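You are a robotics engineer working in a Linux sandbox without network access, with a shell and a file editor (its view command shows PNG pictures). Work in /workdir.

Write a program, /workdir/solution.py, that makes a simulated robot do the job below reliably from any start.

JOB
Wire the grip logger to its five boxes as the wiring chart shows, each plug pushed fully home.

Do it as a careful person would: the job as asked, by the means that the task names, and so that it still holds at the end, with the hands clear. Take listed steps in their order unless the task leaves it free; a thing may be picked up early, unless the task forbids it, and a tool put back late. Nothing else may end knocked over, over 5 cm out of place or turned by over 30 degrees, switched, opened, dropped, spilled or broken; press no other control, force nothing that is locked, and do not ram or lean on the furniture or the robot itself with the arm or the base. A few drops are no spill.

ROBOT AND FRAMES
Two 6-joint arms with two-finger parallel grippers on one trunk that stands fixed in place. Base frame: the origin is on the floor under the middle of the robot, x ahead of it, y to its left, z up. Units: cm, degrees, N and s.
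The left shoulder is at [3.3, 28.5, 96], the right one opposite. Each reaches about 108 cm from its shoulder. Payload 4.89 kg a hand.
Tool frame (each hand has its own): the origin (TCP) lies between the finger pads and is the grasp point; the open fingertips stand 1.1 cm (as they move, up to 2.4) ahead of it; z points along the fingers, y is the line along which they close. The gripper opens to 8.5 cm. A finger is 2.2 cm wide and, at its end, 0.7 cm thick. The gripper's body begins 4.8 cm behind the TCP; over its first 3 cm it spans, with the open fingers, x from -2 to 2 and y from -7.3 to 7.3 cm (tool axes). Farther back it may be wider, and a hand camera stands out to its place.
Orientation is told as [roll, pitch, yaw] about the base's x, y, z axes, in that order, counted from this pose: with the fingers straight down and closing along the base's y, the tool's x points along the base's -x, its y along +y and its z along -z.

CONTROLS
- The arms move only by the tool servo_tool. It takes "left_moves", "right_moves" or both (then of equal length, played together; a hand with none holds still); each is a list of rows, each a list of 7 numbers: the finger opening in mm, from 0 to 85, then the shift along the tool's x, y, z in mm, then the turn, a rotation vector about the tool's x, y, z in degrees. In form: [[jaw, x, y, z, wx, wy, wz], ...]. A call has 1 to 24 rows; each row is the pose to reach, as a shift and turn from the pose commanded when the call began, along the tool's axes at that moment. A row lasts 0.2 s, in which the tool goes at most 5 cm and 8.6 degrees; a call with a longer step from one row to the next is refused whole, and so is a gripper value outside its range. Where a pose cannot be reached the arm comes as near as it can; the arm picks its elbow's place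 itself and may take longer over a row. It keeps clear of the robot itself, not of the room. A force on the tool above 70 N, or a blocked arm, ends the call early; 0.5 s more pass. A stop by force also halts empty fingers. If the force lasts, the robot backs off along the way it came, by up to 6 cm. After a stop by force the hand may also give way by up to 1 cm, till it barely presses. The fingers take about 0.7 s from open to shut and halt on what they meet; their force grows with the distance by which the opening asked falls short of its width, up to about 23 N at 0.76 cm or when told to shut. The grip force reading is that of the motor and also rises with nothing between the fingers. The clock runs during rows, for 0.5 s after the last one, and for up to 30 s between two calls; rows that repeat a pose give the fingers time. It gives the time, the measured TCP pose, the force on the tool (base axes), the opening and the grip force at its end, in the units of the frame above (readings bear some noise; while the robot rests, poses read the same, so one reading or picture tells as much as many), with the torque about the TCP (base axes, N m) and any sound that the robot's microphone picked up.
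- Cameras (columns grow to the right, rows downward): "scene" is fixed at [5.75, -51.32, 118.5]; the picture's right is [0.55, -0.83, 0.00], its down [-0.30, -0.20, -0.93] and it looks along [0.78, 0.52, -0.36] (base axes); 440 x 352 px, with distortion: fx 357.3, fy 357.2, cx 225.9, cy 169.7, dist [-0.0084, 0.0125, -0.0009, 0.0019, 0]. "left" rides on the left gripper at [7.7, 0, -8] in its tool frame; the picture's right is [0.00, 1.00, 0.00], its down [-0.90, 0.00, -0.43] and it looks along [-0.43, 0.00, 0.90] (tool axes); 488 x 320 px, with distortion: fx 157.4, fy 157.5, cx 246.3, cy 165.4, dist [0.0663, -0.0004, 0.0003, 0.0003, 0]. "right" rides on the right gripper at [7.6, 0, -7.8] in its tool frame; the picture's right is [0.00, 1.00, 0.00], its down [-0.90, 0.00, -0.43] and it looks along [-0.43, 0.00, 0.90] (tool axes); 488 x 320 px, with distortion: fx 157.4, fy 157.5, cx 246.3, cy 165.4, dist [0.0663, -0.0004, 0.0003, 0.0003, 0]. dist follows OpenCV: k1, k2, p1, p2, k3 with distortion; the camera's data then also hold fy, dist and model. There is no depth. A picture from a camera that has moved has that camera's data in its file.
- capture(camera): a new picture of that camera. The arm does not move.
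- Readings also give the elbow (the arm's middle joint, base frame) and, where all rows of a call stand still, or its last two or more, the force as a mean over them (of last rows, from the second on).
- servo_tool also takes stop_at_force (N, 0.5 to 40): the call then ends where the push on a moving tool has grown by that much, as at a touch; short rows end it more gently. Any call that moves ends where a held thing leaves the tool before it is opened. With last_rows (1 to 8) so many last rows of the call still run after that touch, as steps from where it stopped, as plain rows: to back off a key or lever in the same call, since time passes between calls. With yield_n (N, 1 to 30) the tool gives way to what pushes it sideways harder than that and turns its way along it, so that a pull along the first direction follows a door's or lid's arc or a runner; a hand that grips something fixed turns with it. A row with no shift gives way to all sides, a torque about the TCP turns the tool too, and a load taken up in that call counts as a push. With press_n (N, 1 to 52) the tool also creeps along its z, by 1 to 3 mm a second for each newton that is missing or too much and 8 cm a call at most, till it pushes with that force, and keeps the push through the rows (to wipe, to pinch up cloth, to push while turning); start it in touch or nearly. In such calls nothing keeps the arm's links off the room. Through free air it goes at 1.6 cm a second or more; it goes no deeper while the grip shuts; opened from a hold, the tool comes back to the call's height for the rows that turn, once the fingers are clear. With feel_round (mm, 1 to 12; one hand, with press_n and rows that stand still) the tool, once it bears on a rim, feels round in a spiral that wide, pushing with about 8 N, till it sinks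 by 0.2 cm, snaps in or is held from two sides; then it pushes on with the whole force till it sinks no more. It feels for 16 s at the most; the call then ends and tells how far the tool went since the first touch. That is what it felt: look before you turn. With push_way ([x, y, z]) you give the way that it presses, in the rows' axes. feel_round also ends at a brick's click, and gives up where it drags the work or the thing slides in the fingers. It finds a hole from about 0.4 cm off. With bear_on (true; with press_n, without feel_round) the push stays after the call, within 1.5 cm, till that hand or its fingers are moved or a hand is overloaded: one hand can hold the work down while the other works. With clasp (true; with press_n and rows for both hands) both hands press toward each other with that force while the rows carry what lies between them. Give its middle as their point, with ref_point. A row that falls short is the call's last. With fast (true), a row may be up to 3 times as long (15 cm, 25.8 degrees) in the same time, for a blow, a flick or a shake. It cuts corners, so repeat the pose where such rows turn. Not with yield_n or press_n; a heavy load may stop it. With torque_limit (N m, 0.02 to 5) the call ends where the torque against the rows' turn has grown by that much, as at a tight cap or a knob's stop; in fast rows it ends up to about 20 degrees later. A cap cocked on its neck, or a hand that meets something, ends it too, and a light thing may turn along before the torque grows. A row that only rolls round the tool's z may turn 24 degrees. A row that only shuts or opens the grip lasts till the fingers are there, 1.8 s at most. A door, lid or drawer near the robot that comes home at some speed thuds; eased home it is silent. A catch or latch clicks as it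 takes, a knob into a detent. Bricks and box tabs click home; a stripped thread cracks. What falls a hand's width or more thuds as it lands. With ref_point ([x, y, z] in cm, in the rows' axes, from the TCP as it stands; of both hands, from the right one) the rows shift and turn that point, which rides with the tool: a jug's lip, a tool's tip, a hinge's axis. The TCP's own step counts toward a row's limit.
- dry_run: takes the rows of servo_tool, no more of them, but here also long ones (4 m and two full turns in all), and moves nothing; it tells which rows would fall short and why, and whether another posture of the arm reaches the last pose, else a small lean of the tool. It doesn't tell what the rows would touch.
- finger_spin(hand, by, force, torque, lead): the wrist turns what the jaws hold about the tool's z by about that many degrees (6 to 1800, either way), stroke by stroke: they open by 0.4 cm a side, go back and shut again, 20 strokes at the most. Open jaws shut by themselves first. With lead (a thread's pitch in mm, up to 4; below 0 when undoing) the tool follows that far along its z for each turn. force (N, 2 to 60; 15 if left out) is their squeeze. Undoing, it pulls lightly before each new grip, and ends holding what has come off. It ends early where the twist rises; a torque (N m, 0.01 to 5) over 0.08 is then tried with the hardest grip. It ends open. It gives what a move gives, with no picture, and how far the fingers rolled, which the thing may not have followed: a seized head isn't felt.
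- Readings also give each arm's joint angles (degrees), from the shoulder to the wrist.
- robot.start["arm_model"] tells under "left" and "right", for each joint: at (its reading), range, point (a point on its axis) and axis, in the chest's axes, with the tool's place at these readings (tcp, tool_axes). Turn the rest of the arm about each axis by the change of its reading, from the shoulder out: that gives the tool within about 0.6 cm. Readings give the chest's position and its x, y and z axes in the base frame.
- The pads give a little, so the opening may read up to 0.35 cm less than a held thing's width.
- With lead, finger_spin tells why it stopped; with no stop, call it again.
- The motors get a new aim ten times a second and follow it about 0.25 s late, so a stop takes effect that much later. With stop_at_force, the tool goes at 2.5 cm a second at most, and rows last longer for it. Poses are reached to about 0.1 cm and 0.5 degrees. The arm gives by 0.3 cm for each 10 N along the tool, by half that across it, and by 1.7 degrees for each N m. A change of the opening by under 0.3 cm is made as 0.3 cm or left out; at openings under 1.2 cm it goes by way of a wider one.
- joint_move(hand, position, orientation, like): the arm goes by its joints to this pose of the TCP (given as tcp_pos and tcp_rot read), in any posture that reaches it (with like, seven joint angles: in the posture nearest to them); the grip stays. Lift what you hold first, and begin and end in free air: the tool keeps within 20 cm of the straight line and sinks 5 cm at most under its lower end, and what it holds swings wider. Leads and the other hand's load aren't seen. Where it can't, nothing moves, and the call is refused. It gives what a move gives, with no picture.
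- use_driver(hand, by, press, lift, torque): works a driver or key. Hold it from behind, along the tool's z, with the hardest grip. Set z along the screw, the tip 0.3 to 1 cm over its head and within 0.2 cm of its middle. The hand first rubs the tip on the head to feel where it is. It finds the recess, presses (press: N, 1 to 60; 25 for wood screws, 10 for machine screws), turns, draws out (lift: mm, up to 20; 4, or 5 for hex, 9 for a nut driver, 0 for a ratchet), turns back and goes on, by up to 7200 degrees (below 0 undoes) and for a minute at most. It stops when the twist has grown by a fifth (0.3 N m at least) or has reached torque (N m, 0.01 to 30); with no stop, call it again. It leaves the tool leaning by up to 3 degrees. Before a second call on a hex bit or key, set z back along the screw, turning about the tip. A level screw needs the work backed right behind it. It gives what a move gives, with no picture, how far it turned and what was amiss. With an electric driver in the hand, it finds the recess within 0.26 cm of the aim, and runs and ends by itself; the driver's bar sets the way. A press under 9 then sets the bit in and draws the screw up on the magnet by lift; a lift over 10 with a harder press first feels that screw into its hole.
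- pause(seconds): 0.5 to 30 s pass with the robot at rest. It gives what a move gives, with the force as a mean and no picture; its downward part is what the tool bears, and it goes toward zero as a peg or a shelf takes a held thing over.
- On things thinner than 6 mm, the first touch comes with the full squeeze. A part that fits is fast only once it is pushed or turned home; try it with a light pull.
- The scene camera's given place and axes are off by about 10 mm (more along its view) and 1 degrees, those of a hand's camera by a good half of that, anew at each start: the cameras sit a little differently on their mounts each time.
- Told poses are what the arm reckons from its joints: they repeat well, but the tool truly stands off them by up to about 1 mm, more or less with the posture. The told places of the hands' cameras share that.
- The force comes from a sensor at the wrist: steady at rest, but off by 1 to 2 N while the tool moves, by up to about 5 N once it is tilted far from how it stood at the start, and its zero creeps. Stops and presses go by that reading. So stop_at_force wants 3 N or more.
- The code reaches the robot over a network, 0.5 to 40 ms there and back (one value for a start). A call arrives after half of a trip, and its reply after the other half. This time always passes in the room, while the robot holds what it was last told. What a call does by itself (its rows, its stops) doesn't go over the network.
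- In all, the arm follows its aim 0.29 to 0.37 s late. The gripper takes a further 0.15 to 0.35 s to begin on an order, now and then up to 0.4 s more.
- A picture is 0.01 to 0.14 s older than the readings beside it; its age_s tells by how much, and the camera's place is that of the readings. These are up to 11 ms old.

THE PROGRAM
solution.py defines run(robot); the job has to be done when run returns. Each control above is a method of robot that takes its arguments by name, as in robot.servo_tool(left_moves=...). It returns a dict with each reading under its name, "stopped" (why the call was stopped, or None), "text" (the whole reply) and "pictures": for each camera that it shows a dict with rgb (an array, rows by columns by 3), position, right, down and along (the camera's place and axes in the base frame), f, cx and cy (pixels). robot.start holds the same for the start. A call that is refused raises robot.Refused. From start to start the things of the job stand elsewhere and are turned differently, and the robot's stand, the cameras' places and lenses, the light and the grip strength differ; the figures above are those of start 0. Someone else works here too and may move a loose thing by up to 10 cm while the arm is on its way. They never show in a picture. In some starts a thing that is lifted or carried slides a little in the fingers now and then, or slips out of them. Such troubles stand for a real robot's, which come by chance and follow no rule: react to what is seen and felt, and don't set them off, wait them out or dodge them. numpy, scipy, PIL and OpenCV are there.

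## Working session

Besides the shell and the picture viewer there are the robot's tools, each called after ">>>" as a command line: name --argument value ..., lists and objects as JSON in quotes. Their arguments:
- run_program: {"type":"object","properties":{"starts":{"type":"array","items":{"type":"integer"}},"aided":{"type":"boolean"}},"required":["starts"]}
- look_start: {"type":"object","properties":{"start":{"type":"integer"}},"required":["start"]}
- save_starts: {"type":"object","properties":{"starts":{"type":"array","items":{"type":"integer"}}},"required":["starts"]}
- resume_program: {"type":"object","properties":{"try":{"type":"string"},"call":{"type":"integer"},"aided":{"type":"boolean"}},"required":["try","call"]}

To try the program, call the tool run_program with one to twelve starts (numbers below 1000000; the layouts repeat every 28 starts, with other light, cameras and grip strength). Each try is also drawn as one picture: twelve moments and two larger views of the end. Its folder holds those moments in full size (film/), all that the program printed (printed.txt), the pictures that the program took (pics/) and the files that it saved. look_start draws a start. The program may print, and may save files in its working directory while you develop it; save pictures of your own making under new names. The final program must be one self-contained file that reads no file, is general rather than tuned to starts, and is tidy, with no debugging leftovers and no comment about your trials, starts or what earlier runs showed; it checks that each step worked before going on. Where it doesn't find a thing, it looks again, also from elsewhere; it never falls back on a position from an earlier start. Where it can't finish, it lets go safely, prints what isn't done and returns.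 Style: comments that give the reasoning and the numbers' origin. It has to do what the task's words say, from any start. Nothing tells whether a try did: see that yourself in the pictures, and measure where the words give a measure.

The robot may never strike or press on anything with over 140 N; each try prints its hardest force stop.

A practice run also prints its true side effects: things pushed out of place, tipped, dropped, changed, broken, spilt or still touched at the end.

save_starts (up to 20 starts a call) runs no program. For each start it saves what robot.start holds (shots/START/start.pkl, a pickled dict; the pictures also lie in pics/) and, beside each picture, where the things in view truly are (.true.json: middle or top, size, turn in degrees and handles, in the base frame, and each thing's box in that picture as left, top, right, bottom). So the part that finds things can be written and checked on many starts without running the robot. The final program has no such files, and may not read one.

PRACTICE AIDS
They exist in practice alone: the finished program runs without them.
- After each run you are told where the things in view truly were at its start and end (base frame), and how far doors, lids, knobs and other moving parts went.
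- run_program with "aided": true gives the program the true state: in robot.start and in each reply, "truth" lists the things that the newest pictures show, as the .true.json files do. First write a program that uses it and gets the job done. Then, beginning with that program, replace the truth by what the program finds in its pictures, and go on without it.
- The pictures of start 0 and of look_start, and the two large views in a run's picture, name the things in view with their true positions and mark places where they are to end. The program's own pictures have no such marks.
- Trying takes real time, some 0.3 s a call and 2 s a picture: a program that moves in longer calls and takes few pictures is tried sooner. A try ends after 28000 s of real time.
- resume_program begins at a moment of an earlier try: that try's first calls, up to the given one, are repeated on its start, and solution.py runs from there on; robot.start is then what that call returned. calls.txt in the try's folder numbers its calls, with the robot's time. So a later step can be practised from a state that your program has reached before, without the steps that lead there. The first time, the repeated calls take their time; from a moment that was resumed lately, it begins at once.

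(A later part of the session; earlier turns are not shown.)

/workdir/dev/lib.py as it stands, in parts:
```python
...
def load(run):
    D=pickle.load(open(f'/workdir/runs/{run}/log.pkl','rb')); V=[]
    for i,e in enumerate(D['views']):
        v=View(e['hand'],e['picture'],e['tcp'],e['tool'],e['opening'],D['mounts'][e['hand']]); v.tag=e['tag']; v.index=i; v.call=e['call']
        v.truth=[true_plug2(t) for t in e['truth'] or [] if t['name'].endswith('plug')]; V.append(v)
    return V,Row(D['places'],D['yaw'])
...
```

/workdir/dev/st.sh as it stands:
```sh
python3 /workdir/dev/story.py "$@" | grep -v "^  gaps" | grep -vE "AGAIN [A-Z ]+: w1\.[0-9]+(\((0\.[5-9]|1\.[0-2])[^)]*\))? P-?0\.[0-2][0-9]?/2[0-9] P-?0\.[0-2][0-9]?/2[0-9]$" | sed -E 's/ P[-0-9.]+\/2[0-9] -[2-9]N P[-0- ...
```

```bash
cd /workdir && cat src/10_head.py src/30_plugs.py
```

```text
"""Wire the grip logger to its five boxes.

The hand cameras first survey the row of sockets from several sides, which also shows how each
camera really sits on its mount. Then plug after plug is found on the bench, taken from above
with the camera over its cord, turned towards its socket, pushed home and checked.

Units are cm, degrees and N, in the base frame unless a comment says otherwise.
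"""
import functools
import itertools
import math
from dataclasses import dataclass, replace

import cv2
import numpy as np
from scipy import ndimage
from scipy.optimize import least_squares
from scipy.spatial.transform import Rotation

UP = np.array([0.0, 0.0, 1.0])
HANDS = ("left", "right")


# ------------------------------------------------------------------ the things on the bench
# Sizes were measured in rectified pictures of the hand cameras.

@dataclass(frozen=True)
class Shape:
    """A kind of plug: a box-shaped body with a pin in front, and the hole that takes it."""
    length: float
    width: float
    height: float
    pin: float
    pin_width: float
    pin_height: float
    round: bool

    def rolled(self):
        return replace(self, width=self.height, height=self.width,
                       pin_width=self.pin_height, pin_height=self.pin_width)


JACK = Shape(3.0, 1.5, 1.5, 3.0, 0.64, 0.64, True)
PLUGS = {
    "black": Shape(2.6, 1.3, 1.3, 0.95, 0.55, 0.55, True),
    "red": JACK,
    "yellow": JACK,
    "white": Shape(2.6, 1.7, 1.1, 0.9, 1.2, 0.45, False),
    "green": Shape(2.6, 1.5, 1.3, 1.3, 1.17, 0.8, False),
}
RELIEF = 1.2          # length of the cone between a plug's body and its cord
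CORD_RADIUS = 0.23

# The wiring chart: each socket with the lead that it takes, and its place along the row,
# counted to the left from the logger's middle socket.
CHART = (
    ("SUPPLY", "black", 31.5), ("LEFT FINGER", "red", 19.5),
    ("POWER", "black", 8.8), ("CH A", "red", 4.4), ("CH B", "yellow", 0.0),
    ("VIDEO", "white", -4.4), ("NET", "green", -8.8),
    ("RIGHT FINGER", "yellow", -18.5), ("CAMERA", "white", -28.5), ("NETWORK", "green", -38.5),
)
# Each housing: the socket in the middle of its front, how far behind that socket it begins,
# and its width, depth and height. The last two are the camera box's lens and the room in
# which the chart stands.
HOUSINGS = (
    ("SUPPLY", 0.0, 7.4, 8.4, 7.4), ("LEFT FINGER", 0.0, 7.0, 7.0, 7.2),
    ("CH B", 0.0, 23.0, 9.0, 8.4), ("RIGHT FINGER", 0.0, 7.0, 7.0, 7.2),
    ("CAMERA", 0.0, 6.0, 6.0, 7.4), ("NETWORK", 0.0, 7.0, 8.0, 7.4),
    ("CAMERA", 3.0, 2.8, 3.2, 9.8), ("VIDEO", 11.5, 60.0, 20.0, 30.0),
)
BENCH_Z = 74.0
SOCKET_Z = BENCH_Z + 3.6
ROW_X = 86.5          # where the search for the row's front begins
BENCH_DEPTH = 25.6    # from the row's front to the bench's near edge
BENCH_HALF = 66.0     # the bench reaches at least this far to each side of the logger


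def heading(yaw):
    """The level unit vector that points along this yaw."""
    return np.array([math.cos(math.radians(yaw)), math.sin(math.radians(yaw)), 0.0])


def wrap(angle):
    return (angle + 180.0) % 360.0 - 180.0


def frame(yaw, pitch=0.0):
    """Columns: ahead (raised by pitch), to the left, and up."""
    ahead, left = heading(yaw), heading(yaw + 90.0)
    c, s = math.cos(math.radians(pitch)), math.sin(math.radians(pitch))
    return np.column_stack([c * ahead + s * UP, left, c * UP - s * ahead])


def ramp(value, low, high):
    """0 at low, 1 at high, straight in between."""
    return np.clip((value - low) / (high - low), 0.0, 1.0)


@dataclass(eq=False)
class Socket:
    name: str
    lead: str
    place: np.ndarray     # the middle of the hole's mouth
    side: float           # 1 for the left one of its lead's two sockets, -1 for the right one
    filled: bool = False
    failures: int = 0     # attempts to fill it that came to nothing
    spots: tuple = ()     # where its plug has been laid down on the way

    @property
    def shape(self):
        return PLUGS[self.lead]


class Row:
    """The ten sockets and the housings that carry them. All face the same way."""

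    def __init__(self, places, yaw=0.0):
        self.yaw = yaw
        self.axes = frame(yaw)
        self.inward = self.axes[:, 0]
        self.sockets = []
        for (name, lead, _), place in zip(CHART, places):
            self.sockets.append(Socket(name, lead, place, -1.0 if any(s.lead == lead for s in self.sockets) else 1.0))
        by_name = {s.name: s.place for s in self.sockets}
        self.middle = by_name["CH B"]
        self.housings = []    # the lowest and the highest corner of each, in the row's axes
        for name, behind, width, depth, height in HOUSINGS:
            x, y, _ = by_name[name] @ self.axes
            self.housings.append((np.array([x + behind, y - width / 2, BENCH_Z]),
                                  np.array([x + behind + depth, y + width / 2, BENCH_Z + height])))

    def depth(self, points):
        """How far points lie behind the row's front (negative: before it)."""
        return (points - self.middle) @ self.inward

    def clearance(self, points):
        """Distance of each point from the nearest housing or seated plug, with what is under that."""
        blocks = list(self.housings)
        for socket in self.sockets:
            if socket.filled:
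                shape, (x, y, z) = socket.shape, socket.place @ self.axes
                blocks.append((np.array([x - shape.length - RELIEF, y - shape.width / 2, BENCH_Z]),
                               np.array([x, y + shape.width / 2, z + shape.height / 2])))
        local = points @ self.axes
        return np.min([np.linalg.norm(np.maximum(np.maximum(low - local, local - high), 0.0), axis=-1)
                       for low, high in blocks], axis=0)

# ------------------------------------------------------------------ finding the plugs

PLAN_STEP = 0.1
PLAN_Z = BENCH_Z + 0.5    # between the middle of a lying cord and that of a lying plug
TEMPLATE = 36             # cells to each side of a plug's middle
EDGE = 0.03               # by which a body's round edges make its outline smaller
BOX_CORNERS = np.array([[x, y, z] for z in (0.5, -0.5) for x in (-0.5, 0.5) for y in (-0.5, 0.5)])


@dataclass(eq=False)
class Plug:
    lead: str
    centre: np.ndarray    # of the body
    yaw: float            # the way that the pin points
    on_side: bool = False
    pitch: float = 0.0    # how far the pin points upwards
    match: float = 1.0

    @property
    def shape(self):
        return PLUGS[self.lead].rolled() if self.on_side else PLUGS[self.lead]

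    @property
    def axes(self):
        return frame(self.yaw, self.pitch)

    def overlaps(self, other):
        """Whether the other one's middle is so near that two bodies couldn't lie there."""
        along, across, _ = (other.centre - self.centre) @ self.axes
        return abs(along) < self.shape.length and abs(across) < 1.2

    def parts(self):
        axes = self.axes
        return [self.centre + part @ axes.T for part in plug_parts(self.shape)]


def lying_plug(lead, xy, yaw, on_side=False, pitch=0.0, lift=0.0):
    """A plug whose lowest stiff part touches the bench, or lies so far above it."""
    plug = Plug(lead, np.array([xy[0], xy[1], 0.0]), wrap(yaw), on_side, pitch)
    body, relief, _, pin = plug.parts()
    plug.centre[2] = BENCH_Z + lift - min(body[:, 2].min() - EDGE, relief[:, 2].min(), pin[:, 2].min())
    return plug


def seated_plug(socket, row, gap=0.0):
    """The plug as it sits in its socket, with a gap between its body and the plate."""
    return Plug(socket.lead, socket.place - (socket.shape.length / 2 + gap) * row.inward, row.yaw)


@functools.cache
def plug_parts(shape):
    """Corners of the body (its top first), the relief, the cord's beginning and the pin."""
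    def ring(x, radius):
        return [(x, radius * math.cos(a), radius * math.sin(a)) for a in np.arange(8) * math.pi / 4]

    rear, front = -shape.length / 2, shape.length / 2
    body = BOX_CORNERS * (np.array([shape.length, shape.width, shape.height]) - 2 * EDGE)
    relief = ring(rear, 0.43) + ring(rear - RELIEF, 0.29)
    cord = ring(rear - RELIEF, CORD_RADIUS) + ring(rear - RELIEF - 0.8, CORD_RADIUS)
    if shape.round:
        pin = ring(front, shape.pin_width / 2) + ring(front + shape.pin, shape.pin_width / 2)
    else:
        pin = BOX_CORNERS * (shape.pin, shape.pin_width, shape.pin_height) + (front + shape.pin / 2, 0, 0)
    return [np.array(part) for part in (body, relief, cord, pin)]


def outside_by(corners, points):
    """How far 2-D points lie outside the convex hull of the corners (negative: inside)."""
    hull = corners[cv2.convexHull(corners.astype(np.float32), returnPoints=False).ravel()]
    sides = np.roll(hull, -1, axis=0) - hull
    normals = sides[:, ::-1] * (1, -1) / np.maximum(np.linalg.norm(sides, axis=1), 1e-9)[:, None]
    return (points @ normals.T - (hull * normals).sum(1)).max(-1)


def disc(diameter):
    return cv2.getStructuringElement(cv2.MORPH_ELLIPSE, (round(diameter / PLAN_STEP) | 1,) * 2)


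def lead_colours(tint):
    """How much of each lead's colour (0 to 1) there is in colours given relative to the bench's.

    Each ramp's middle lies half way between the grey bench and the lead, so that an edge is
    found in the same place in a sharp picture and in a soft one.
    """
    red, green, blue = np.moveaxis(tint, -1, 0)
    light = tint.mean(-1)
    scale = np.maximum(light, 0.5)
    plain = 1.0 - ramp((tint.max(-1) - tint.min(-1)) / scale, 0.25, 0.45)
    black = ramp(light, 0.82, 0.33) * plain
    # The lamps' sheen makes a black plug's top as light as a shadow, but its edges stay dark.
    sheen = np.minimum(cv2.morphologyEx(black, cv2.MORPH_CLOSE, disc(1.3)), ramp(light, 0.84, 0.72) * plain)
    return {
        "red": ramp((red - 1.8 * green + 0.8 * blue) / scale, 0.15, 0.9) * (red > green),
        "yellow": ramp((green - blue) / scale, 0.15, 0.65) * ramp((red - green) / scale, -0.15, 0.0),
        "green": ramp((green - red) / scale, 0.1, 0.46) * ramp((green - blue) / scale, 0.0, 0.15),
        "black": np.maximum(black, 0.7 * sheen),
        "white": ramp(light, 1.06, 1.3) * plain,
    }


def leads_across(socket, row, views):
    """The leads whose cords hang across a socket's plate, where a plug would pinch them."""
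    z, y = np.abs(np.mgrid[-10:11, -10:11] * PLAN_STEP)
    plate = (y > socket.shape.pin_width / 2 + 0.25) | (z > socket.shape.pin_height / 2 + 0.25)
    left = row.axes[:, 1]
    grid = plane_grid(socket.place + left + UP, -left, -UP, 21, 21, PLAN_STEP)
    shares = []
    for view in views:
        colours, shown = view.sample(grid)
        sight = socket.place - view.eye
        if shown.all() and sight @ row.inward > 0.55 * np.linalg.norm(sight):
            tint = colours / np.maximum(np.median(colours[plate], axis=0), 1.0)
            shares.append({lead: colour[plate].mean() for lead, colour in lead_colours(tint).items()})
    # A cord right across covers a third of the plate, one along its rim a fifteenth.
    return [lead for lead in PLUGS if shares and np.median([share[lead] for share in shares]) > 0.035]


class Plan:
    """A view redrawn on the bench top, with the colour of each lead marked in it."""

    def __init__(self, view, row):
        self.view = view
        self.corner = np.array([row.middle[0] - BENCH_DEPTH, view.eye[1] - 34.0, PLAN_Z])
        self.grid = plane_grid(self.corner, heading(0.0), heading(90.0), 350, 680, PLAN_STEP)
        colours, shown = view.sample(self.grid)
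        on_bench = view.eye + (self.grid - view.eye) * (BENCH_Z - view.eye[2]) / (PLAN_Z - view.eye[2])
        shown &= (row.depth(on_bench) > -BENCH_DEPTH + 0.3) & (np.abs(on_bench[..., 1] - row.middle[1]) < BENCH_HALF)
        housings = [((low + high) / 2 + BOX_CORNERS * (high - low)) @ row.axes.T for low, high in row.housings]
        shown &= ~self.covered_by(housings, 0.3)
        # Flatter than about 25 degrees a plug is a few pixels long and hides what lies behind it.
        self.shown = shown & (self.slant(self.grid[..., :2]) < 2.1)
        self.brink = row.depth(on_bench) < -BENCH_DEPTH + 1.3
        self.tint = (colours / self.bench_colours(colours)).astype(np.float32)
        self.colours = {lead: c * self.shown for lead, c in lead_colours(self.tint).items()}
        self.unseated = self.shown & ~self.covered_by(
            [part for socket in row.sockets if socket.filled for part in seated_plug(socket, row).parts()], 0.3)

    def bench_colours(self, colours):
        """The bare bench's colour at each place, so that soft shadows and the cast drop out."""
        usual = np.median(colours[self.shown], axis=0) if self.shown.any() else np.ones(3)
        usual = np.maximum(usual, 1.0)

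        def spread(bare, spot, fallback):
            bare = cv2.erode((bare & self.shown).astype(np.float32), disc(spot))
            both = np.dstack([colours * bare[..., None], bare])
            small = cv2.GaussianBlur(cv2.resize(both, None, fx=0.2, fy=0.2, interpolation=cv2.INTER_AREA), (0, 0), 2.6)
            both = cv2.resize(small, bare.shape[::-1])
            return np.maximum((both[..., :3] + 0.003 * fallback) / (both[..., 3:] + 0.003), 1.0)

        # First from even grey areas that are wider than any plug, then from all that looks like those.
        tint = cv2.GaussianBlur(colours / usual, (0, 0), 1.5)
        light = tint.mean(-1)
        even = cv2.morphologyEx(light, cv2.MORPH_GRADIENT, disc(0.5)) < 0.1 * light
        local = spread(even & (light > 0.55) & (np.ptp(tint, axis=-1) < 0.15), 1.5, usual)
        tint = colours / local
        return spread((np.abs(tint.mean(-1) - 0.95) < 0.17) & (np.ptp(tint, axis=-1) < 0.15), 0.3, local)

    def cast(self, points):
        """Where points appear in the plan (x, y), as seen from the camera."""
        eye = self.view.eye
        return eye[:2] + (points[..., :2] - eye[:2]) * (PLAN_Z - eye[2]) / np.minimum(points[..., 2:] - eye[2], -1.0)

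    def cells(self, xy):
        return (xy - self.corner[:2]) / PLAN_STEP

    def covered_by(self, solids, margin):
        """The cells that convex solids, given by their corners, hide from the camera."""
        mask = np.zeros(self.grid.shape[:2], np.uint8)
        for part in solids:
            cells = np.round(self.cells(self.cast(part))).astype(np.int32)
            cv2.fillConvexPoly(mask, cv2.convexHull(cells), 1)
        return cv2.dilate(mask, disc(2 * margin)) > 0

    def window(self, xy, reach):
        column, line = np.round(self.cells(xy)).astype(int)
        n = int(reach / PLAN_STEP)
        return (slice(max(line - n, 0), max(line + n + 1, 0)),
                slice(max(column - n, 0), max(column + n + 1, 0)))

    def slant(self, xy):
        return np.linalg.norm(xy - self.view.eye[:2], axis=-1) / (self.view.eye[2] - PLAN_Z)

    def shows(self, xy):
        """Whether a plug at this place would be in plain sight."""
        shown = self.unseated[self.window(xy, 1.5)]
        return shown.size > 600 and shown.mean() > 0.9 and self.slant(xy) < 1.0

    def surely(self, lead):
        """Where a lead is beyond doubt. Only the cores of black cords are darker than any shadow."""
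        return ramp(self.colours[lead], *((0.72, 0.85) if lead == "black" else (0.4, 0.7)))

    def clutter(self, points, plug):
        """How much of any lead, the plug apart, there is at points of the bench; NaN where unseen."""
        body, relief, cord, pin = plug.parts()
        whole, chrome = self.covered_by([body, relief, cord, pin], 0.2), self.covered_by([pin], 0.2)
        # Chrome shows white and black, and the shadow right at a plug's foot is black too.
        mistaken = {"white": chrome, "black": chrome | (whole & ~self.covered_by([body], 0.0)), plug.lead: whole}
        clutter = np.max([self.surely(lead) * ~mistaken.get(lead, np.False_) for lead in PLUGS], axis=0)
        # Where the top lacks its colour, a cord lies over it. Sheen alone does that to a black one.
        top = cv2.erode(self.covered_by([body[:4]], 0.0).astype(np.uint8), disc(0.6)) > 0
        if plug.lead != "black" and top.any():
            own = np.median(self.tint[top], axis=0)
            odd = ramp(np.linalg.norm(self.tint - own, axis=-1) / np.linalg.norm(own), 0.22, 0.4)
            clutter = np.maximum(clutter, odd * top)
        clutter[~self.shown] = np.nan
        column, line = np.moveaxis(self.cells(points[..., :2]), -1, 0)
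        return ndimage.map_coordinates(clutter, [line, column], order=0, cval=np.nan)

    def evidence(self, lead, shown):
        """A lead's colour, with 0.5 wherever another lead or something else is in the way."""
        colour = self.colours[lead]
        others = np.max([c for other, c in self.colours.items() if other not in (lead, "black")], axis=0)
        hidden = np.maximum(cv2.dilate(others, disc(0.3)), ~shown)
        evidence = np.maximum(colour * shown, 0.5 * hidden)
        if lead == "black":
            # Shadows are black too, but have no chrome pin that shines out of them.
            grey = self.tint.min(-1)
            shine = ramp(cv2.morphologyEx(grey, cv2.MORPH_TOPHAT, disc(0.9)), 0.1, 0.45) * ramp(grey, 0.75, 0.95)
            evidence = evidence - 1.5 * shine * shown
        return evidence.astype(np.float32)

    def template(self, plug):
        """Weights round a plug's place that sum its evidence to about 1 where it truly is.

        They ask for a filled body in a bare rim, the tail behind it and none of its colour in front.
        """
        middle = self.corner[:2] + np.round(self.cells(self.cast(plug.centre))) * PLAN_STEP
        offsets = np.moveaxis(np.mgrid[-TEMPLATE:TEMPLATE + 1, -TEMPLATE:TEMPLATE + 1][::-1], 0, -1)
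        points = middle + PLAN_STEP * offsets
        corners = [self.cast(part) for part in plug.parts()]
        body, relief, cord, pin = (outside_by(part, points) for part in corners)
        # The sides of a white plug are as grey as the bench, and its pin may be as white as its top.
        white = plug.lead == "white"
        lit = outside_by(corners[0][:4], points) if white else body
        tail = np.minimum(relief, cord)

        def inside(distance, by=0.0):
            return ramp(distance + by, 0.08, -0.08)

        def outside(distance, by):
            return ramp(distance - by, -0.08, 0.08)

        ahead = (points - self.cast(plug.centre)) @ heading(plug.yaw)[:2] - plug.shape.length / 2
        regions = (
            (1.0, inside(lit)), (0.3, inside(lit) * outside(lit, -0.3)), (0.35, inside(tail) * outside(body, 0.1)),
            (-0.55, outside(body, 0.05) * inside(body, -0.45) * outside(tail, 0.1) * outside(pin, 0.05)),
            (-0.2 * (not white), inside(pin) * outside(body, 0.1)),
            (-0.2 * white, outside(pin, 0.1) * inside(pin, -0.5) * (ahead > plug.shape.pin)))
        return sum(weight * region / max(region.sum(), 1.0) for weight, region in regions).astype(np.float32)

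    def scores(self, plug, evidence, reach):
        """How well the plug fits the evidence when it is shifted by up to so many cells."""
        middle = np.round(self.cells(self.cast(plug.centre)))
        patch = cv2.getRectSubPix(evidence, (2 * (TEMPLATE + reach) + 1,) * 2, tuple(map(float, middle)))
        return cv2.matchTemplate(patch, self.template(plug), cv2.TM_CCORR) - 0.55

    def find_plugs(self, lead):
        """The loose plugs of this colour that lie in sight, best match first."""
        evidence = self.evidence(lead, self.unseated)
        fitter = Fitter({self: evidence})
        # A bar of 2.4 by 1.1 cm fits into any body, but not into cords, which are 0.5 cm thick.
        y, x = np.mgrid[-7:8, -7:8] * 2 * PLAN_STEP
        scores = []
        for c, s, _ in map(heading, range(0, 180, 15)):
            bar = ramp(np.abs(c * x + s * y), 1.3, 1.1) * ramp(np.abs(c * y - s * x), 0.65, 0.45)
            scores.append(cv2.filter2D(evidence[::2, ::2], -1, bar / bar.sum(), borderType=cv2.BORDER_CONSTANT))
        thick, plugs = cv2.GaussianBlur(np.max(scores, axis=0), (0, 0), 1.0), []
        for _ in range(6):
            line, column = np.unravel_index(thick.argmax(), thick.shape)
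            if thick[line, column] < 0.55:
                break
            cv2.circle(thick, (int(column), int(line)), 10, 0.0, -1)
            guess = lying_plug(lead, self.grid[2 * line, 2 * column], 0.0)
            guess = fitter.best(turned(guess, *range(0, 360, 18)), 15)
            plugs.append(fitter.best(turned(fitter.either_way(guess), -4, -2, 0, 2, 4), 3))
        found = []
        for plug in sorted(plugs, key=lambda p: -p.match):
            if plug.match > 0.45 and not any(better.overlaps(plug) for better in found):
                found.append(plug)
        return found

    def cord_pieces(self, lead):
        """Places and yaws where the lead's cord runs straight, with room for a finger on each side."""
        own, anything = self.surely(lead), np.max([self.surely(other) for other in PLUGS], axis=0)
        y, x = np.mgrid[-20:21, -20:21] * PLAN_STEP
        yaws, scores = range(0, 180, 15), []
        for c, s, _ in map(heading, yaws):
            pads, across = np.abs(c * x + s * y) < 1.2, np.abs(c * y - s * x)
            core, sides = 1.0 * pads * (across < 0.15), 1.0 * pads * (across > 0.6) * (across < 1.6)
            scores.append(cv2.filter2D(own, -1, core / core.sum()) - 4.0 * cv2.filter2D(anything, -1, sides / sides.sum()))
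        best, pieces = np.max(scores, axis=0) * self.unseated, []
        while best.max() > 0.55:
            line, column = np.unravel_index(best.argmax(), best.shape)
            cv2.circle(best, (int(column), int(line)), 15, 0.0, -1)
            pieces.append((self.grid[line, column], yaws[np.argmax([score[line, column] for score in scores])]))
        return pieces

    def overhang(self, lead):
        """The place where the lead's cord runs over the bench's near edge, or None."""
        # A cord marks 15 to 45 cells in the last centimetre before the edge.
        amounts = cv2.boxFilter(self.surely(lead) * self.brink, -1, (15, 15), normalize=False)
        return self.grid[np.unravel_index(amounts.argmax(), amounts.shape)] if amounts.max() > 10.0 else None

    def gap(self, socket, row):
        """How far the plug in a socket stands out from where it is home; None if none shows there."""
        plug = Fitter({self: self.evidence(socket.lead, self.shown)}).slide(seated_plug(socket, row, 1.0), 18)
        # The housing's edge hides the body's front, which moves the best fit back by 0.15 cm.
        short, aside, _ = (seated_plug(socket, row, 0.15).centre - plug.centre) @ row.axes
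        self.last = plug.match, short, aside  #D
        return short if plug.match > 0.2 and abs(aside) < 0.4 and short > -0.45 else None


def turned(plug, *angles):
    return [replace(plug, yaw=wrap(plug.yaw + angle)) for angle in angles]


class Fitter:
    """Fits a plug's outline to the evidence of its lead in one plan or in several."""

    def __init__(self, evidence):
        self.evidence = evidence      # for each plan

    def slide(self, plug, reach):
        """The plug, shifted by up to so many cells to where it fits best."""
        score = np.mean([plan.scores(plug, seen, reach) for plan, seen in self.evidence.items()], axis=0)
        weight = np.maximum(score - score.max() + 0.02, 0.0)
        shift = (np.array(ndimage.center_of_mass(weight))[::-1] - reach) * PLAN_STEP
        eye_z = np.mean([plan.view.eye[2] for plan in self.evidence])
        shift *= (eye_z - plug.centre[2]) / (eye_z - PLAN_Z)
        return replace(plug, centre=plug.centre + (*shift, 0.0), match=float(score.max()))

    def best(self, plugs, reach):
        """The one that fits best; few plugs lie on their side, so that needs a clear lead."""
        return max((self.slide(plug, reach) for plug in plugs), key=lambda p: p.match - 0.05 * p.on_side)

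    def either_way(self, guess):
        """The best plug along the guess's line: either way round and, where that shows, flat or on its side."""
        ways = [lying_plug(guess.lead, guess.centre, guess.yaw + angle, on_side)
                for angle in (-7, 0, 7, 173, 180, 187) for on_side in {False, guess.lead == "white"}]
        return self.best(ways, 9)

    def measure(self, guess):
        """The plug as it truly lies. Cords may hold up its tail, its nose or both, which takes views from both sides."""
        def fit(plug, pitches, lifts, angles, reach):
            options = {self.best([lying_plug(plug.lead, plug.centre, plug.yaw + angle, plug.on_side, pitch, lift)
                                  for angle in angles], reach): lift for pitch in pitches for lift in lifts}
            # Most plugs lie flat, so anything else has to fit clearly better.
            return max(options.items(), key=lambda o: o[0].match - 0.002 * abs(o[0].pitch) - 0.06 * o[1])

        plug, lift = fit(self.either_way(guess), range(-20, 13, 4), (0.0, 0.4), (-4, 0, 4), 5)
        plug, lift = fit(plug, [plug.pitch], np.arange(0.0, 1.0, 0.15), (-2, 0, 2), 3)
        plug, lift = fit(plug, plug.pitch + np.arange(-4, 5, 2), {max(lift - 0.15, 0.0), lift, lift + 0.15}, (-1, 1), 3)
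        self.last = lift  #D
        return plug
```

```bash
cd /workdir && bash dev/st.sh 017_start31; ls runs/017_start31 | head -30; cat dev/hooks.py
```

```text
== 017_start31
48 c23 g(71,-20) 151 NETWORK: v16 R -28 a-0.6 B w1.52(-0.5 y-180 p0) lay(67,-20,40)
82 c41 g(67,-20) -169 NETWORK: v22 R -165 a-0.6 D/5 w1.52(0.9) b(0.9) ok
142 c74 g(72,-9) 108 NET: v28 R 109 a-0.6 D w1.52(0.7) b(0.8) P1.2/22 -0N FEEL v32 ok
204 c111 y(83,-4) -162 RIGHT F: v35 R 15 a2.9 B {4^ 4^ 4^ 29^ 83 5} w0.65(3.0 y-180 p0) lay(75,-12,40)
240 c129 y(78,-6) -167 RIGHT F: v41 R -156 a-0.4 D/7 w1.52(0.7) b(0.6) ok
302 c165 y(79,5) 137 CH B: v47 L 132 t0 a-0.4 D {6^ 1^ 2 33^ 42+3 3} Fstop w1.52 b P-0.7/0 1N FEEL v51 P-3.89/1 1N BLOCKED v52 lay(75,7,132)
388 c203 y(75,4) 131 CH B: <n3 m0.89 p0 l0.0 t0 dz0.1 y-26> v56 L 134 a1.5 {22^ 4^ 4^ 13^ 36+9 5} w1.52(0.6 y169 p0) lay(69,1,140)
424 c221 y(70,1) 144 CH B: v62 R 143 a-0.4 D w1.55(0.7) b(0.8) ok
486 c258 w(66,-26) -160 VIDEO: v68 R 21 a-0.6 B w1.68(-0.5 y-180 p0) lay(67,-14,-40)
521 c276 w(67,-14) 144 VIDEO: v74 R 143 a-0.6 D w1.68(0.8) b(0.8) ok
581 c308 w(69,-31) -121 CAMERA: v80 R -122 a-0.6 D w1.73(1.1) b(1.0) ok
637 c340 b(74,10) 162 SUPPLY: v86 L 158 a-0.6 D/5 w1.32(0.9) b(0.8 y0 p3) ok
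700 c372 b(77,4) 151 POWER: <n3 m0.53 p-24 l0.0 t-30 dz-0.3 y13> v92 L -35 t30 a-1.6 B {53^+9 60^ 46^ 16^+23 65+23} w1.32(-0.2 y178 p-31) lay(73,8,40)
737 c390 b(83,1) 149 POWER: NOGRASP
737 c390 b(83,1) 10.0 DRAW: thud v96 L -45 a-3.0 B {8^ 6^ 5^ 10^ 18} w0.28 lay(69,17,-45)
766 c404 b(71,4) -167 POWER: <n3 m0.70 p-8 l0.0 t-13 dz-0.1 y-1> v102 L -168 t-2 a-0.6 D {2^ 1 2 30^ 75} w1.27(0.6 y0 p-13) b(0.9 y0 p-9) P0.87/22 3N FEEL v106 P0.41/22 3N BLOCKED v107 lay(68,13,-168) Fstop SNAGGED v108 LOST
844 c440 b(80,10) -45 POWER: <n3 m0.70 p-2 l0.0 t-6 dz-0.4 y-6> v111 L -35 t4 a-0.6 D {1^ 1 2 5^ 13} w1.35(0.6 y47 p-5) b(0.7 y30 p-2) ok
890 c471 r(75,33) 178 CH A: v117 L -170 a-0.4 D/13 w1.52(0.9) b(0.9) P0.47/24 -3N P0.47/25 P0.46/24 P0.46/25 P0.46/26 P0.42/23 BLOCKED v121 lay(75,27,-140) Fstop
993 c525 r(75,27) -139 CH A: v125 L -140 a-0.4 D w1.52(0.7) b(0.7) ok
1055 c561 r(70,35) 123 LEFT F: v131 L 122 a-0.4 D w1.48(0.6) b(0.6) ok
1170 c635 r(87,7) 0 AGAIN CH A: w1.52(0.4) P-0.05/22 P-0.09/23
1188 c648 y(86,3) 0 AGAIN CH B: w1.52(2.3 y-174 p0) P-0.17/25 P-0.17/23
calls.txt
dev.txt
film
film.png
log.pkl
pics
printed.txt
solution.py


import pickle as _pk, traceback as _tb
np.set_printoptions(suppress=True, linewidth=250, precision=2)
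_LOG = []; _S = {}
def note(*a):
    clock = _S['rig'].reading['clock'] if 'rig' in _S else 0
    with open('dev.txt', 'a') as f: print('%5.0f c%d' % (clock, _S.get('n', 0)), *a, file=f)
def _true(t):
    lead = t['name'].split()[0]; sh = PLUGS[lead]; yaw = wrap(t['yaw'] + 90)
    p = Plug(lead, np.array(t['centre'], float) + frame(yaw, t['tilt'] - 90)[:, 0] * (RELIEF - sh.pin) / 2, yaw); p.pitch = t['tilt'] - 90
    return p
def _truth():
    return [_true(t) for t in _S.get('truth') or [] if t['name'].endswith('plug')]
def note_grip(along, cost, tip, ahead):
    _S['grips'] = (_S.get('grips', []) + ['%.1f:%.0f%s' % (along, cost, '^' * (tip > .3)) + ('+%.0f' % ahead if ahead > 2 else '')])[-6:]
def note_pick(g, direct):
    note('pick', g.hand[0].upper(), 'yaw%.0f' % g.pose.yaw, 't%.0f' % g.pose.tilt, 'a%.1f' % g.along, 'B' * g.backwards + 'D' * bool(direct) + 'O' * bool(g.back_out) + ('/%.0f' % g.askew if g.askew > 3 else ''), '|', *_S['grips'][-6 if g.plug.shape is JACK else -5:])
def note_measure(fitter, single, p):
    plans = list(fitter.evidence); T = [q for q in plans[-1].view.truth if q.lead == p.lead]
    s = 'v%d n%d m%.2f/%.2f p%.0f l%.2f' % (plans[0].view.index, len(plans), p.match, single.match, p.pitch, fitter.last) + ' S' * p.on_side
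    if T:
        q = min(T, key=lambda q: np.linalg.norm(q.centre - p.centre))
        s += ' | true p%.0f d %s y%.0f' % (q.pitch, (p.centre - q.centre) @ frame(q.yaw), wrap(p.yaw - q.yaw))
    note('  measure', s)
def note_gap(job, plan, socket, gap):
    q = [q for q in plan.view.truth if q.lead == socket.lead and np.linalg.norm(q.centre - socket.place) < 5]
    true = (seated_plug(socket, job.row).centre - q[0].centre) if q else None
    note('gap', socket.name, 'v%d' % plan.view.index, 'm%.2f short %.2f aside %.2f' % plan.last, 'true', true)
def note_plugs(job, view, leads):
    T = view.truth; out = []
    for p in [p for lead in leads for p in job.loose[lead]]:
        Q = [q for q in T if q.lead == p.lead]
        s = '%s(%.0f,%.0f,%.0f)%.2f' % (p.lead[0], p.centre[0], p.centre[1], p.yaw, p.match) + 'S' * p.on_side
        if Q:
            q = min(Q, key=lambda q: np.linalg.norm(q.centre - p.centre)); d = (p.centre - q.centre) @ frame(q.yaw)
            if np.linalg.norm(d) < 6 and (np.abs(d).max() > .3 or abs(wrap(p.yaw - q.yaw)) > 8): s += '[!%.1f %.1f %.1f %.0f]' % (*d, wrap(p.yaw - q.yaw))
        out.append(s)
    note('  stock v%d' % view.index, ' '.join(out))
def note_hand(rig, hand, tag, home=None, look=False):
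    tcp, axes = rig.tool(hand); r = rig.reading; s = ''
    if home is not None: s += ' rel ' + str(tcp - home)
    if look:
        v = rig.look(hand); _LOG[-1]['tag'] = tag; s += ' v%d' % v.index
        Q = [q for q in v.truth if np.linalg.norm(q.centre - tcp) < (14 if tag.startswith('seated') else 5)]
        if Q:
            q = min(Q, key=lambda q: np.linalg.norm(q.centre - tcp)); yaw = r[hand + '_tcp_rot'][2]
            s += ' TRUE %s %s off %s dyaw %.0f pitch %.0f' % (q.lead, q.centre, (q.centre - tcp) @ frame(yaw), wrap(q.yaw - yaw), q.pitch)
    note('   ', tag, tcp, 'F', rig.force(hand), 'w', rig.width(hand), (r['stopped'] or '')[:50], s)
class _Spy:
    def __init__(s, robot): s.robot = robot; s.start = robot.start; s.Refused = robot.Refused
    def __getattr__(s, name):
        def call(**kw):
            r = getattr(s.robot, name)(**kw); _S['n'] = _S.get('n', 0) + 1
            if name == 'capture': _S['truth'] = r.get('truth'); _S['pic'] = r['pictures'][kw['camera']]
            elif r.get('stopped'): note('    STOP', r['stopped'][:200])
            if name != 'capture':
                for l in r['text'].split('\n'):
                    if any(k in l for k in ('sound', 'click', 'thud', 'short', 'feel', 'felt')): note('    TEXT', l[:200])
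            return r
        return call
_look = Rig.look
def _spy_look(rig, hand):
    _S['rig'] = rig
    v = _look(rig, hand); v.truth = _truth(); v.index = len(_LOG)
    p = {k: x for k, x in _S['pic'].items()}
    _LOG.append(dict(hand=hand, picture=p, tcp=v.tcp, tool=v.tool, opening=v.opening, truth=_S['truth'], call=_S['n'], tag=''))
    return v
Rig.look = _spy_look
_init = Job.__init__
def _spy_init(job, robot):
    _init(job, robot); _S['job'] = job; _S['rig'] = job.rig
Job.__init__ = _spy_init
_run = run
def run(robot):
    try:
        _run(_Spy(robot))
    except Exception:
        note(_tb.format_exc()); print(_tb.format_exc()[-600:])
    job = _S['job']
    _pk.dump(dict(views=_LOG, mounts=job.rig.mounts, places=job.row and [s.place for s in job.row.sockets], yaw=job.row and job.row.yaw), open('log.pkl', 'wb'))
```

```bash
cd /workdir && sed -n 62,100p runs/017_start31/dev.txt | cut -c1-260; grep -n "^17[0-9]\b" -A0 runs/017_start31/calls.txt | head; sed -n 170,184p runs/017_start31/calls.txt | cut -c1-400; cat dev/pl.py; cat dev/lib.py
```

```text
  252 c135 pick R yaw-156 t6 a-0.4 D/7 | -0.4:0 0.5:1 1.5:2 -1.8:20^ -3.0:45 2.9:3
  264 c138     down [79.   -5.74 76.73] F [ 0.  -0.4  0.6] w 2.67  
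  266 c140     shut [79.   -5.74 76.74] F [ 0.5 -0.2  1. ] w 1.52   v43 TRUE yellow [78.42 -6.03 74.8 ] off [ 0.65  0.03 -1.94] dyaw 0 pitch 0
  274 c142     carried [ 80.49 -15.32  82.12] F [ 0.1  0.1 -0.2] w 1.52  
  276 c144     before [ 80.46 -15.42  79.59] F [ 0.1 -0.2  0.1] w 1.52   v44 TRUE yellow [ 81.1 -15.5  77.6] off [ 0.64 -0.08 -1.99] dyaw -0 pitch 0
  286 c152     push -0.11 26.8 1.52 8 [-0.01 -3.84  4.3 ]
  288 c154     pull 0 -6.1
  289 c155     push -0.11 26.4 1.52 1 [-0.01 -4.14  3.9 ]
  296 c160     push -0.12 23.6 1.48 2 [-0.   -0.83  3.8 ]
  300 c163 SEATED
  302 c165   stock v45 y(79,5,137)0.80
  302 c165 TASK yellow [79.11  4.79 74.75] 137 CH B
  312 c171   stock v47 y(79,5,133)0.86
  312 c171   measure v46 n3 m0.75/0.86 p0 l0.00 | true p0 d [-0.07  0.09 -0.05] y0
  312 c171 pick L yaw132 t0 a-0.4 D | -0.4:6^ 0.5:1^ 1.5:2 -1.8:33^ -3.0:42+3 2.9:3
  322 c174     down [79.26  4.27 77.01] F [0.1 0.2 3.7] w 2.65  
  322 c175     STOP stopped in row 2 (left hand): the force on the tool passed its limit at 336 N (the readings are from after the stop); the commanded pose is now the measured one
  324 c176     shut [81.68  3.53 84.87] F [0.7 0.5 4.1] w 1.52 stopped in row 2 (left hand): the force on the too  v49
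  333 c178     carried [80.78  3.15 90.2 ] F [0.9 0.7 0. ] w 1.45  
  335 c180     before [80.81  3.18 87.75] F [ 0.6  0.4 -0.4] w 1.45   v50
  343 c186     push -0.7 0.2 1.45 6 [0.  0.7 0.1]
  344 c188     pull 0 0.6
  344 c189     TEXT left hand out of reach, approached as far as the arm can: row 2 (row 2: joint 3 at its end (1 is at the shoulder); short by 0.0 cm and 0.0 degrees)
  357 c190     FEEL [88.49  3.21 87.76] F [-0.6  0.4 -0.1] w 1.48   v51
  357 c190     push -3.89 1.2 1.48 0 [-0.  -0.   0.3]
  360 c192     pull 0 1.1
  360 c193     BLOCKED [88.47  3.22 87.74] F [-0.5  0.6  0.6] w 1.45   v52
  366 c195 lay [74.78  7.23 84.87] 132 0.0
  378 c197     carried [76.35  5.36 87.31] F [-0.1 -0.7  0.3] w 1.45  
  381 c199     laid [74.78  7.24 84.93] F [-0.6 -0.1  1.1] w 1.45   v53
  388 c203   stock v54 y(75,4,131)0.88[!-0.1 0.2 0.0 -29]
  388 c203 TASK yellow [75.47  3.66 74.75] 131 CH B
  398 c209   stock v56 y(75,3,133)0.92[!0.1 0.5 0.0 -27]
  398 c209   measure v55 n3 m0.89/0.92 p0 l0.00 | true p0 d [0.12 0.5  0.05] y-26
  398 c209 pick L yaw134 t6 a1.5  | -0.4:22^ 0.5:4^ 1.5:4^ -1.8:13^ -3.0:36+9 2.9:5
  408 c212     down [74.31  4.41 77.09] F [0.  0.  1.2] w 2.65  
  409 c214     shut [74.32  4.41 77.09] F [0.  0.  1.4] w 1.52   v58 TRUE yellow [74.01  4.95 74.8 ] off [ 0.61 -0.16 -2.29] dyaw 169 pitch 0
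  409 c214 lay [68.53  1.28 77.09] 140 -0.0
  414 c215     carried [70.4  -0.35 79.58] F [-0.5  1.1  0.9] w 1.52  
170:170 312.1 s servo_tool
171:171 312.1 s capture
172:172 318.3 s servo_tool
173:173 319.4 s servo_tool
174:174 321.9 s servo_tool
175:175 323.6 s servo_tool
176:176 323.6 s capture
177:177 329.7 s servo_tool
178:178 333.2 s servo_tool
179:179 334.9 s servo_tool
170 312.1 s servo_tool
171 312.1 s capture
172 318.3 s servo_tool
173 319.4 s servo_tool
174 321.9 s servo_tool
175 323.6 s servo_tool
176 323.6 s capture
177 329.7 s servo_tool
178 333.2 s servo_tool
179 334.9 s servo_tool
180 335.0 s capture
181 336.3 s servo_tool
182 337.6 s servo_tool
183 338.9 s servo_tool
184 340.1 s servo_tool
# plan crops: python3 dev/pl.py COLS HALF RUN:i@x,y ...   (raw picture if no @)
exec(open('/workdir/dev/lib.py').read())
ims=[]; C={}; half=float(sys.argv[2]); N=280
for a in sys.argv[3:]:
    if ':' in a: run,a=a.split(':')
    if run not in C: C[run]=load(run)
    V,row=C[run]
    if '@' in a:
        i,xy=a.split('@'); xy=[float(t) for t in xy.split(',')]
    else: i=a; xy=None
    v=V[int(i)]
    if xy is None: ims.append(raw(v,scale=N/260)); continue
    g=plane_grid(np.array([xy[0]+half,xy[1]+half,PLAN_Z+.3]),heading(-90),heading(180),N,N,2*half/N)
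    c,sh=v.sample(g); c=c*min(150/np.median(c[sh]),2) if sh.any() else c
    ims.append(label(c.clip(0,255).astype(np.uint8),'%s v%s %s'%(run.split('start')[1],i,v.tag)))
sheet(ims,int(sys.argv[1]))
import glob, pickle, json, sys, time
import numpy as np
np.set_printoptions(suppress=True, linewidth=200, precision=2)
for f in sorted(glob.glob('/workdir/src/*.py')):
    exec(compile(open(f).read(), f, 'exec'))
def load_old(s):
    L = pickle.load(open(f'/workdir/runs/006_start{s}/log.pkl', 'rb'))
    return [View(p['cam'], p, p['pos'], p['R'], 8.5, np.zeros(6)) for p in L]
def start_truth(s):
    T = {}
    for c in ('scene', 'left', 'right'):
        for t in json.load(open(f'/workdir/shots/{s%28}/pics/000_{c}.true.json'))['things']:
            if 'plug' in t['name']: T[(t['name'], tuple(t['centre']))] = t
    return list(T.values())
def true_plug(t):
    lead=t['name'].split()[0]; sh=PLUGS[lead]; yaw=wrap(t['yaw']+90)
    c=np.array(t['centre'],float)+heading(yaw)*(RELIEF-sh.pin)/2
    p=Plug(lead,c,yaw); p.pitch=90-t['tilt']; return p
COL={'red':(255,0,0),'yellow':(255,255,0),'green':(0,255,0),'black':(80,80,255),'white':(255,255,255)}
def draw_plan(P,plugs=(),scale=1):
    a=(P.tint*130).clip(0,255); a[~P.shown]*=.4
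    b=np.zeros_like(a)+P.shown[...,None]*30
    for k,c in P.colours.items(): b+=c[...,None]*np.array(COL[k])
    out=[]
    for im in (a,b):
        im=cv2.resize(im.clip(0,255).astype(np.uint8),None,fx=scale,fy=scale,interpolation=cv2.INTER_CUBIC)
        for p in plugs:
            for part in p.parts():
                h=cv2.convexHull(np.round(((P.cells(P.cast(part))+.5)*scale-.5)*16).astype(np.int32)); cv2.polylines(im,[h],True,(0,255,255),1,cv2.LINE_AA,4)
        out.append(im.transpose(1,0,2)[::-1,::-1])
    return out
def true_plug2(t):
    lead = t['name'].split()[0]; sh = PLUGS[lead]; yaw = wrap(t['yaw'] + 90)
    p=Plug(lead, np.array(t['centre'], float) + frame(yaw, t['tilt']-90)[:, 0] * (RELIEF - sh.pin) / 2, yaw); p.pitch=t['tilt']-90; return p
def load(run):
    D=pickle.load(open(f'/workdir/runs/{run}/log.pkl','rb')); V=[]
    for i,e in enumerate(D['views']):
        v=View(e['hand'],e['picture'],e['tcp'],e['tool'],e['opening'],D['mounts'][e['hand']]); v.tag=e['tag']; v.index=i; v.call=e['call']
        v.truth=[true_plug2(t) for t in e['truth'] or [] if t['name'].endswith('plug')]; V.append(v)
    return V,Row(D['places'],D['yaw'])
def label(im,t):
    im=np.ascontiguousarray(im); cv2.putText(im,t,(3,13),0,.45,(0,255,255),1,cv2.LINE_AA); return im
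def sheet(ims,cols,name='/workdir/view/a.png'):
    H=max(i.shape[0] for i in ims); W=max(i.shape[1] for i in ims)
    ims=[cv2.copyMakeBorder(np.ascontiguousarray(i.clip(0,255).astype(np.uint8)),0,H-i.shape[0]+2,0,W-i.shape[1]+2,0) for i in ims]
    while len(ims)%cols: ims.append(ims[0]*0)
    cv2.imwrite(name,np.vstack([np.hstack(ims[i:i+cols]) for i in range(0,len(ims),cols)])[...,::-1])
def raw(v,box=(60,320,114,374),scale=1.5):
    im=v.rgb[::-1,::-1][box[0]:box[1],box[2]:box[3]].astype(np.uint8)
    return label(cv2.resize(im,None,fx=scale,fy=scale,interpolation=cv2.INTER_CUBIC),'v%d %s'%(v.index,v.tag))
```

```bash
cd /workdir && export OMP_NUM_THREADS=1 OPENBLAS_NUM_THREADS=1 && python3 dev/pl.py 4 8 017_start31:46@80,4 47@80,4 48@80,4 49 50 51 53 54@78,4; python3 - <<'E'
exec(open('/workdir/dev/lib.py').read())
V,row=load('017_start31')
for i in (45,46,47,48,49,50,53,54):
    print(i,V[i].tag,V[i].tcp,[ (p.lead,p.centre.round(1),round(p.yaw),round(p.pitch)) for p in V[i].truth if abs(p.centre[1]-4)<12])
print([(s.name,s.place) for s in row.sockets])
E
```

```text
45  [76.76  7.14 91.71] [('black', array([70.4,  4.2, 74.6]), 155, 0), ('black', array([72.9, 15.2, 74.7]), 164, -1), ('yellow', array([79. ,  4.6, 74.8]), 132, 0), ('green', array([85.1, -6. , 77.5]), 5, 2)]
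46  [84.7  18.59 88.  ] [('black', array([70.4,  4.2, 74.6]), 155, 0), ('black', array([72.9, 15.2, 74.7]), 164, -1), ('yellow', array([79. ,  4.6, 74.8]), 132, 0), ('green', array([85.1, -6. , 77.5]), 5, 2)]
47  [75.13  8.54 87.97] [('black', array([70.4,  4.2, 74.6]), 155, 0), ('black', array([72.9, 15.2, 74.7]), 164, -1), ('yellow', array([79. ,  4.6, 74.8]), 132, 0), ('green', array([85.1, -6. , 77.5]), 5, 2)]
48  [65.68 -1.75 88.06] [('black', array([70.4,  4.2, 74.6]), 155, 0), ('black', array([72.9, 15.2, 74.7]), 164, -1), ('yellow', array([79. ,  4.6, 74.8]), 132, 0), ('green', array([85.1, -6. , 77.5]), 5, 2)]
49 shut [81.68  3.53 84.87] [('black', array([80. , -1.2, 76.1]), 146, -65), ('black', array([74.1,  7.2, 74.6]), -173, 0), ('yellow', array([81.2,  1.4, 77.2]), 99, -45), ('green', array([85.1, -6. , 77.5]), 5, 2)]
50 before [80.81  3.18 87.75] [('black', array([77.5,  0.4, 76.3]), 114, -85), ('black', array([74. ,  7.4, 74.7]), -174, 0), ('yellow', array([79.4,  1.3, 78.3]), 97, -61), ('green', array([85.1, -6. , 77.5]), 5, 2)]
53 laid [74.78  7.24 84.93] [('black', array([75.7,  3.4, 76.3]), 71, -82), ('black', array([73.1,  9.7, 74.6]), 159, 0), ('yellow', array([74.1,  5.6, 76.8]), 117, -37), ('green', array([85.1, -6. , 77.5]), 5, 2)]
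54  [76.79  7.21 91.8 ] [('black', array([75.1,  0.8, 75. ]), 134, -5), ('black', array([73.1,  9.7, 74.6]), 160, 0), ('yellow', array([75.4,  3.9, 74.7]), 160, 0), ('green', array([85.1, -6. , 77.5]), 5, 2)]
[('SUPPLY', array([86.55, 34.66, 77.55])), ('LEFT FINGER', array([86.53, 22.64, 77.55])), ('POWER', array([86.54, 11.9 , 77.54])), ('CH A', array([86.51,  7.49, 77.56])), ('CH B', array([86.5 ,  3.13, 77.6 ])), ('VIDEO', array([86.5 , -1.27, 77.6 ])), ('NET', array([86.48, -5.65, 77.57])), ('RIGHT FINGER', array([ 86.42, -15.38,  77.62])), ('CAMERA', array([ 86.48, -25.36,  77.62])), ('NETWORK', array([ 86.47, -35.38,  77.62]))]
```

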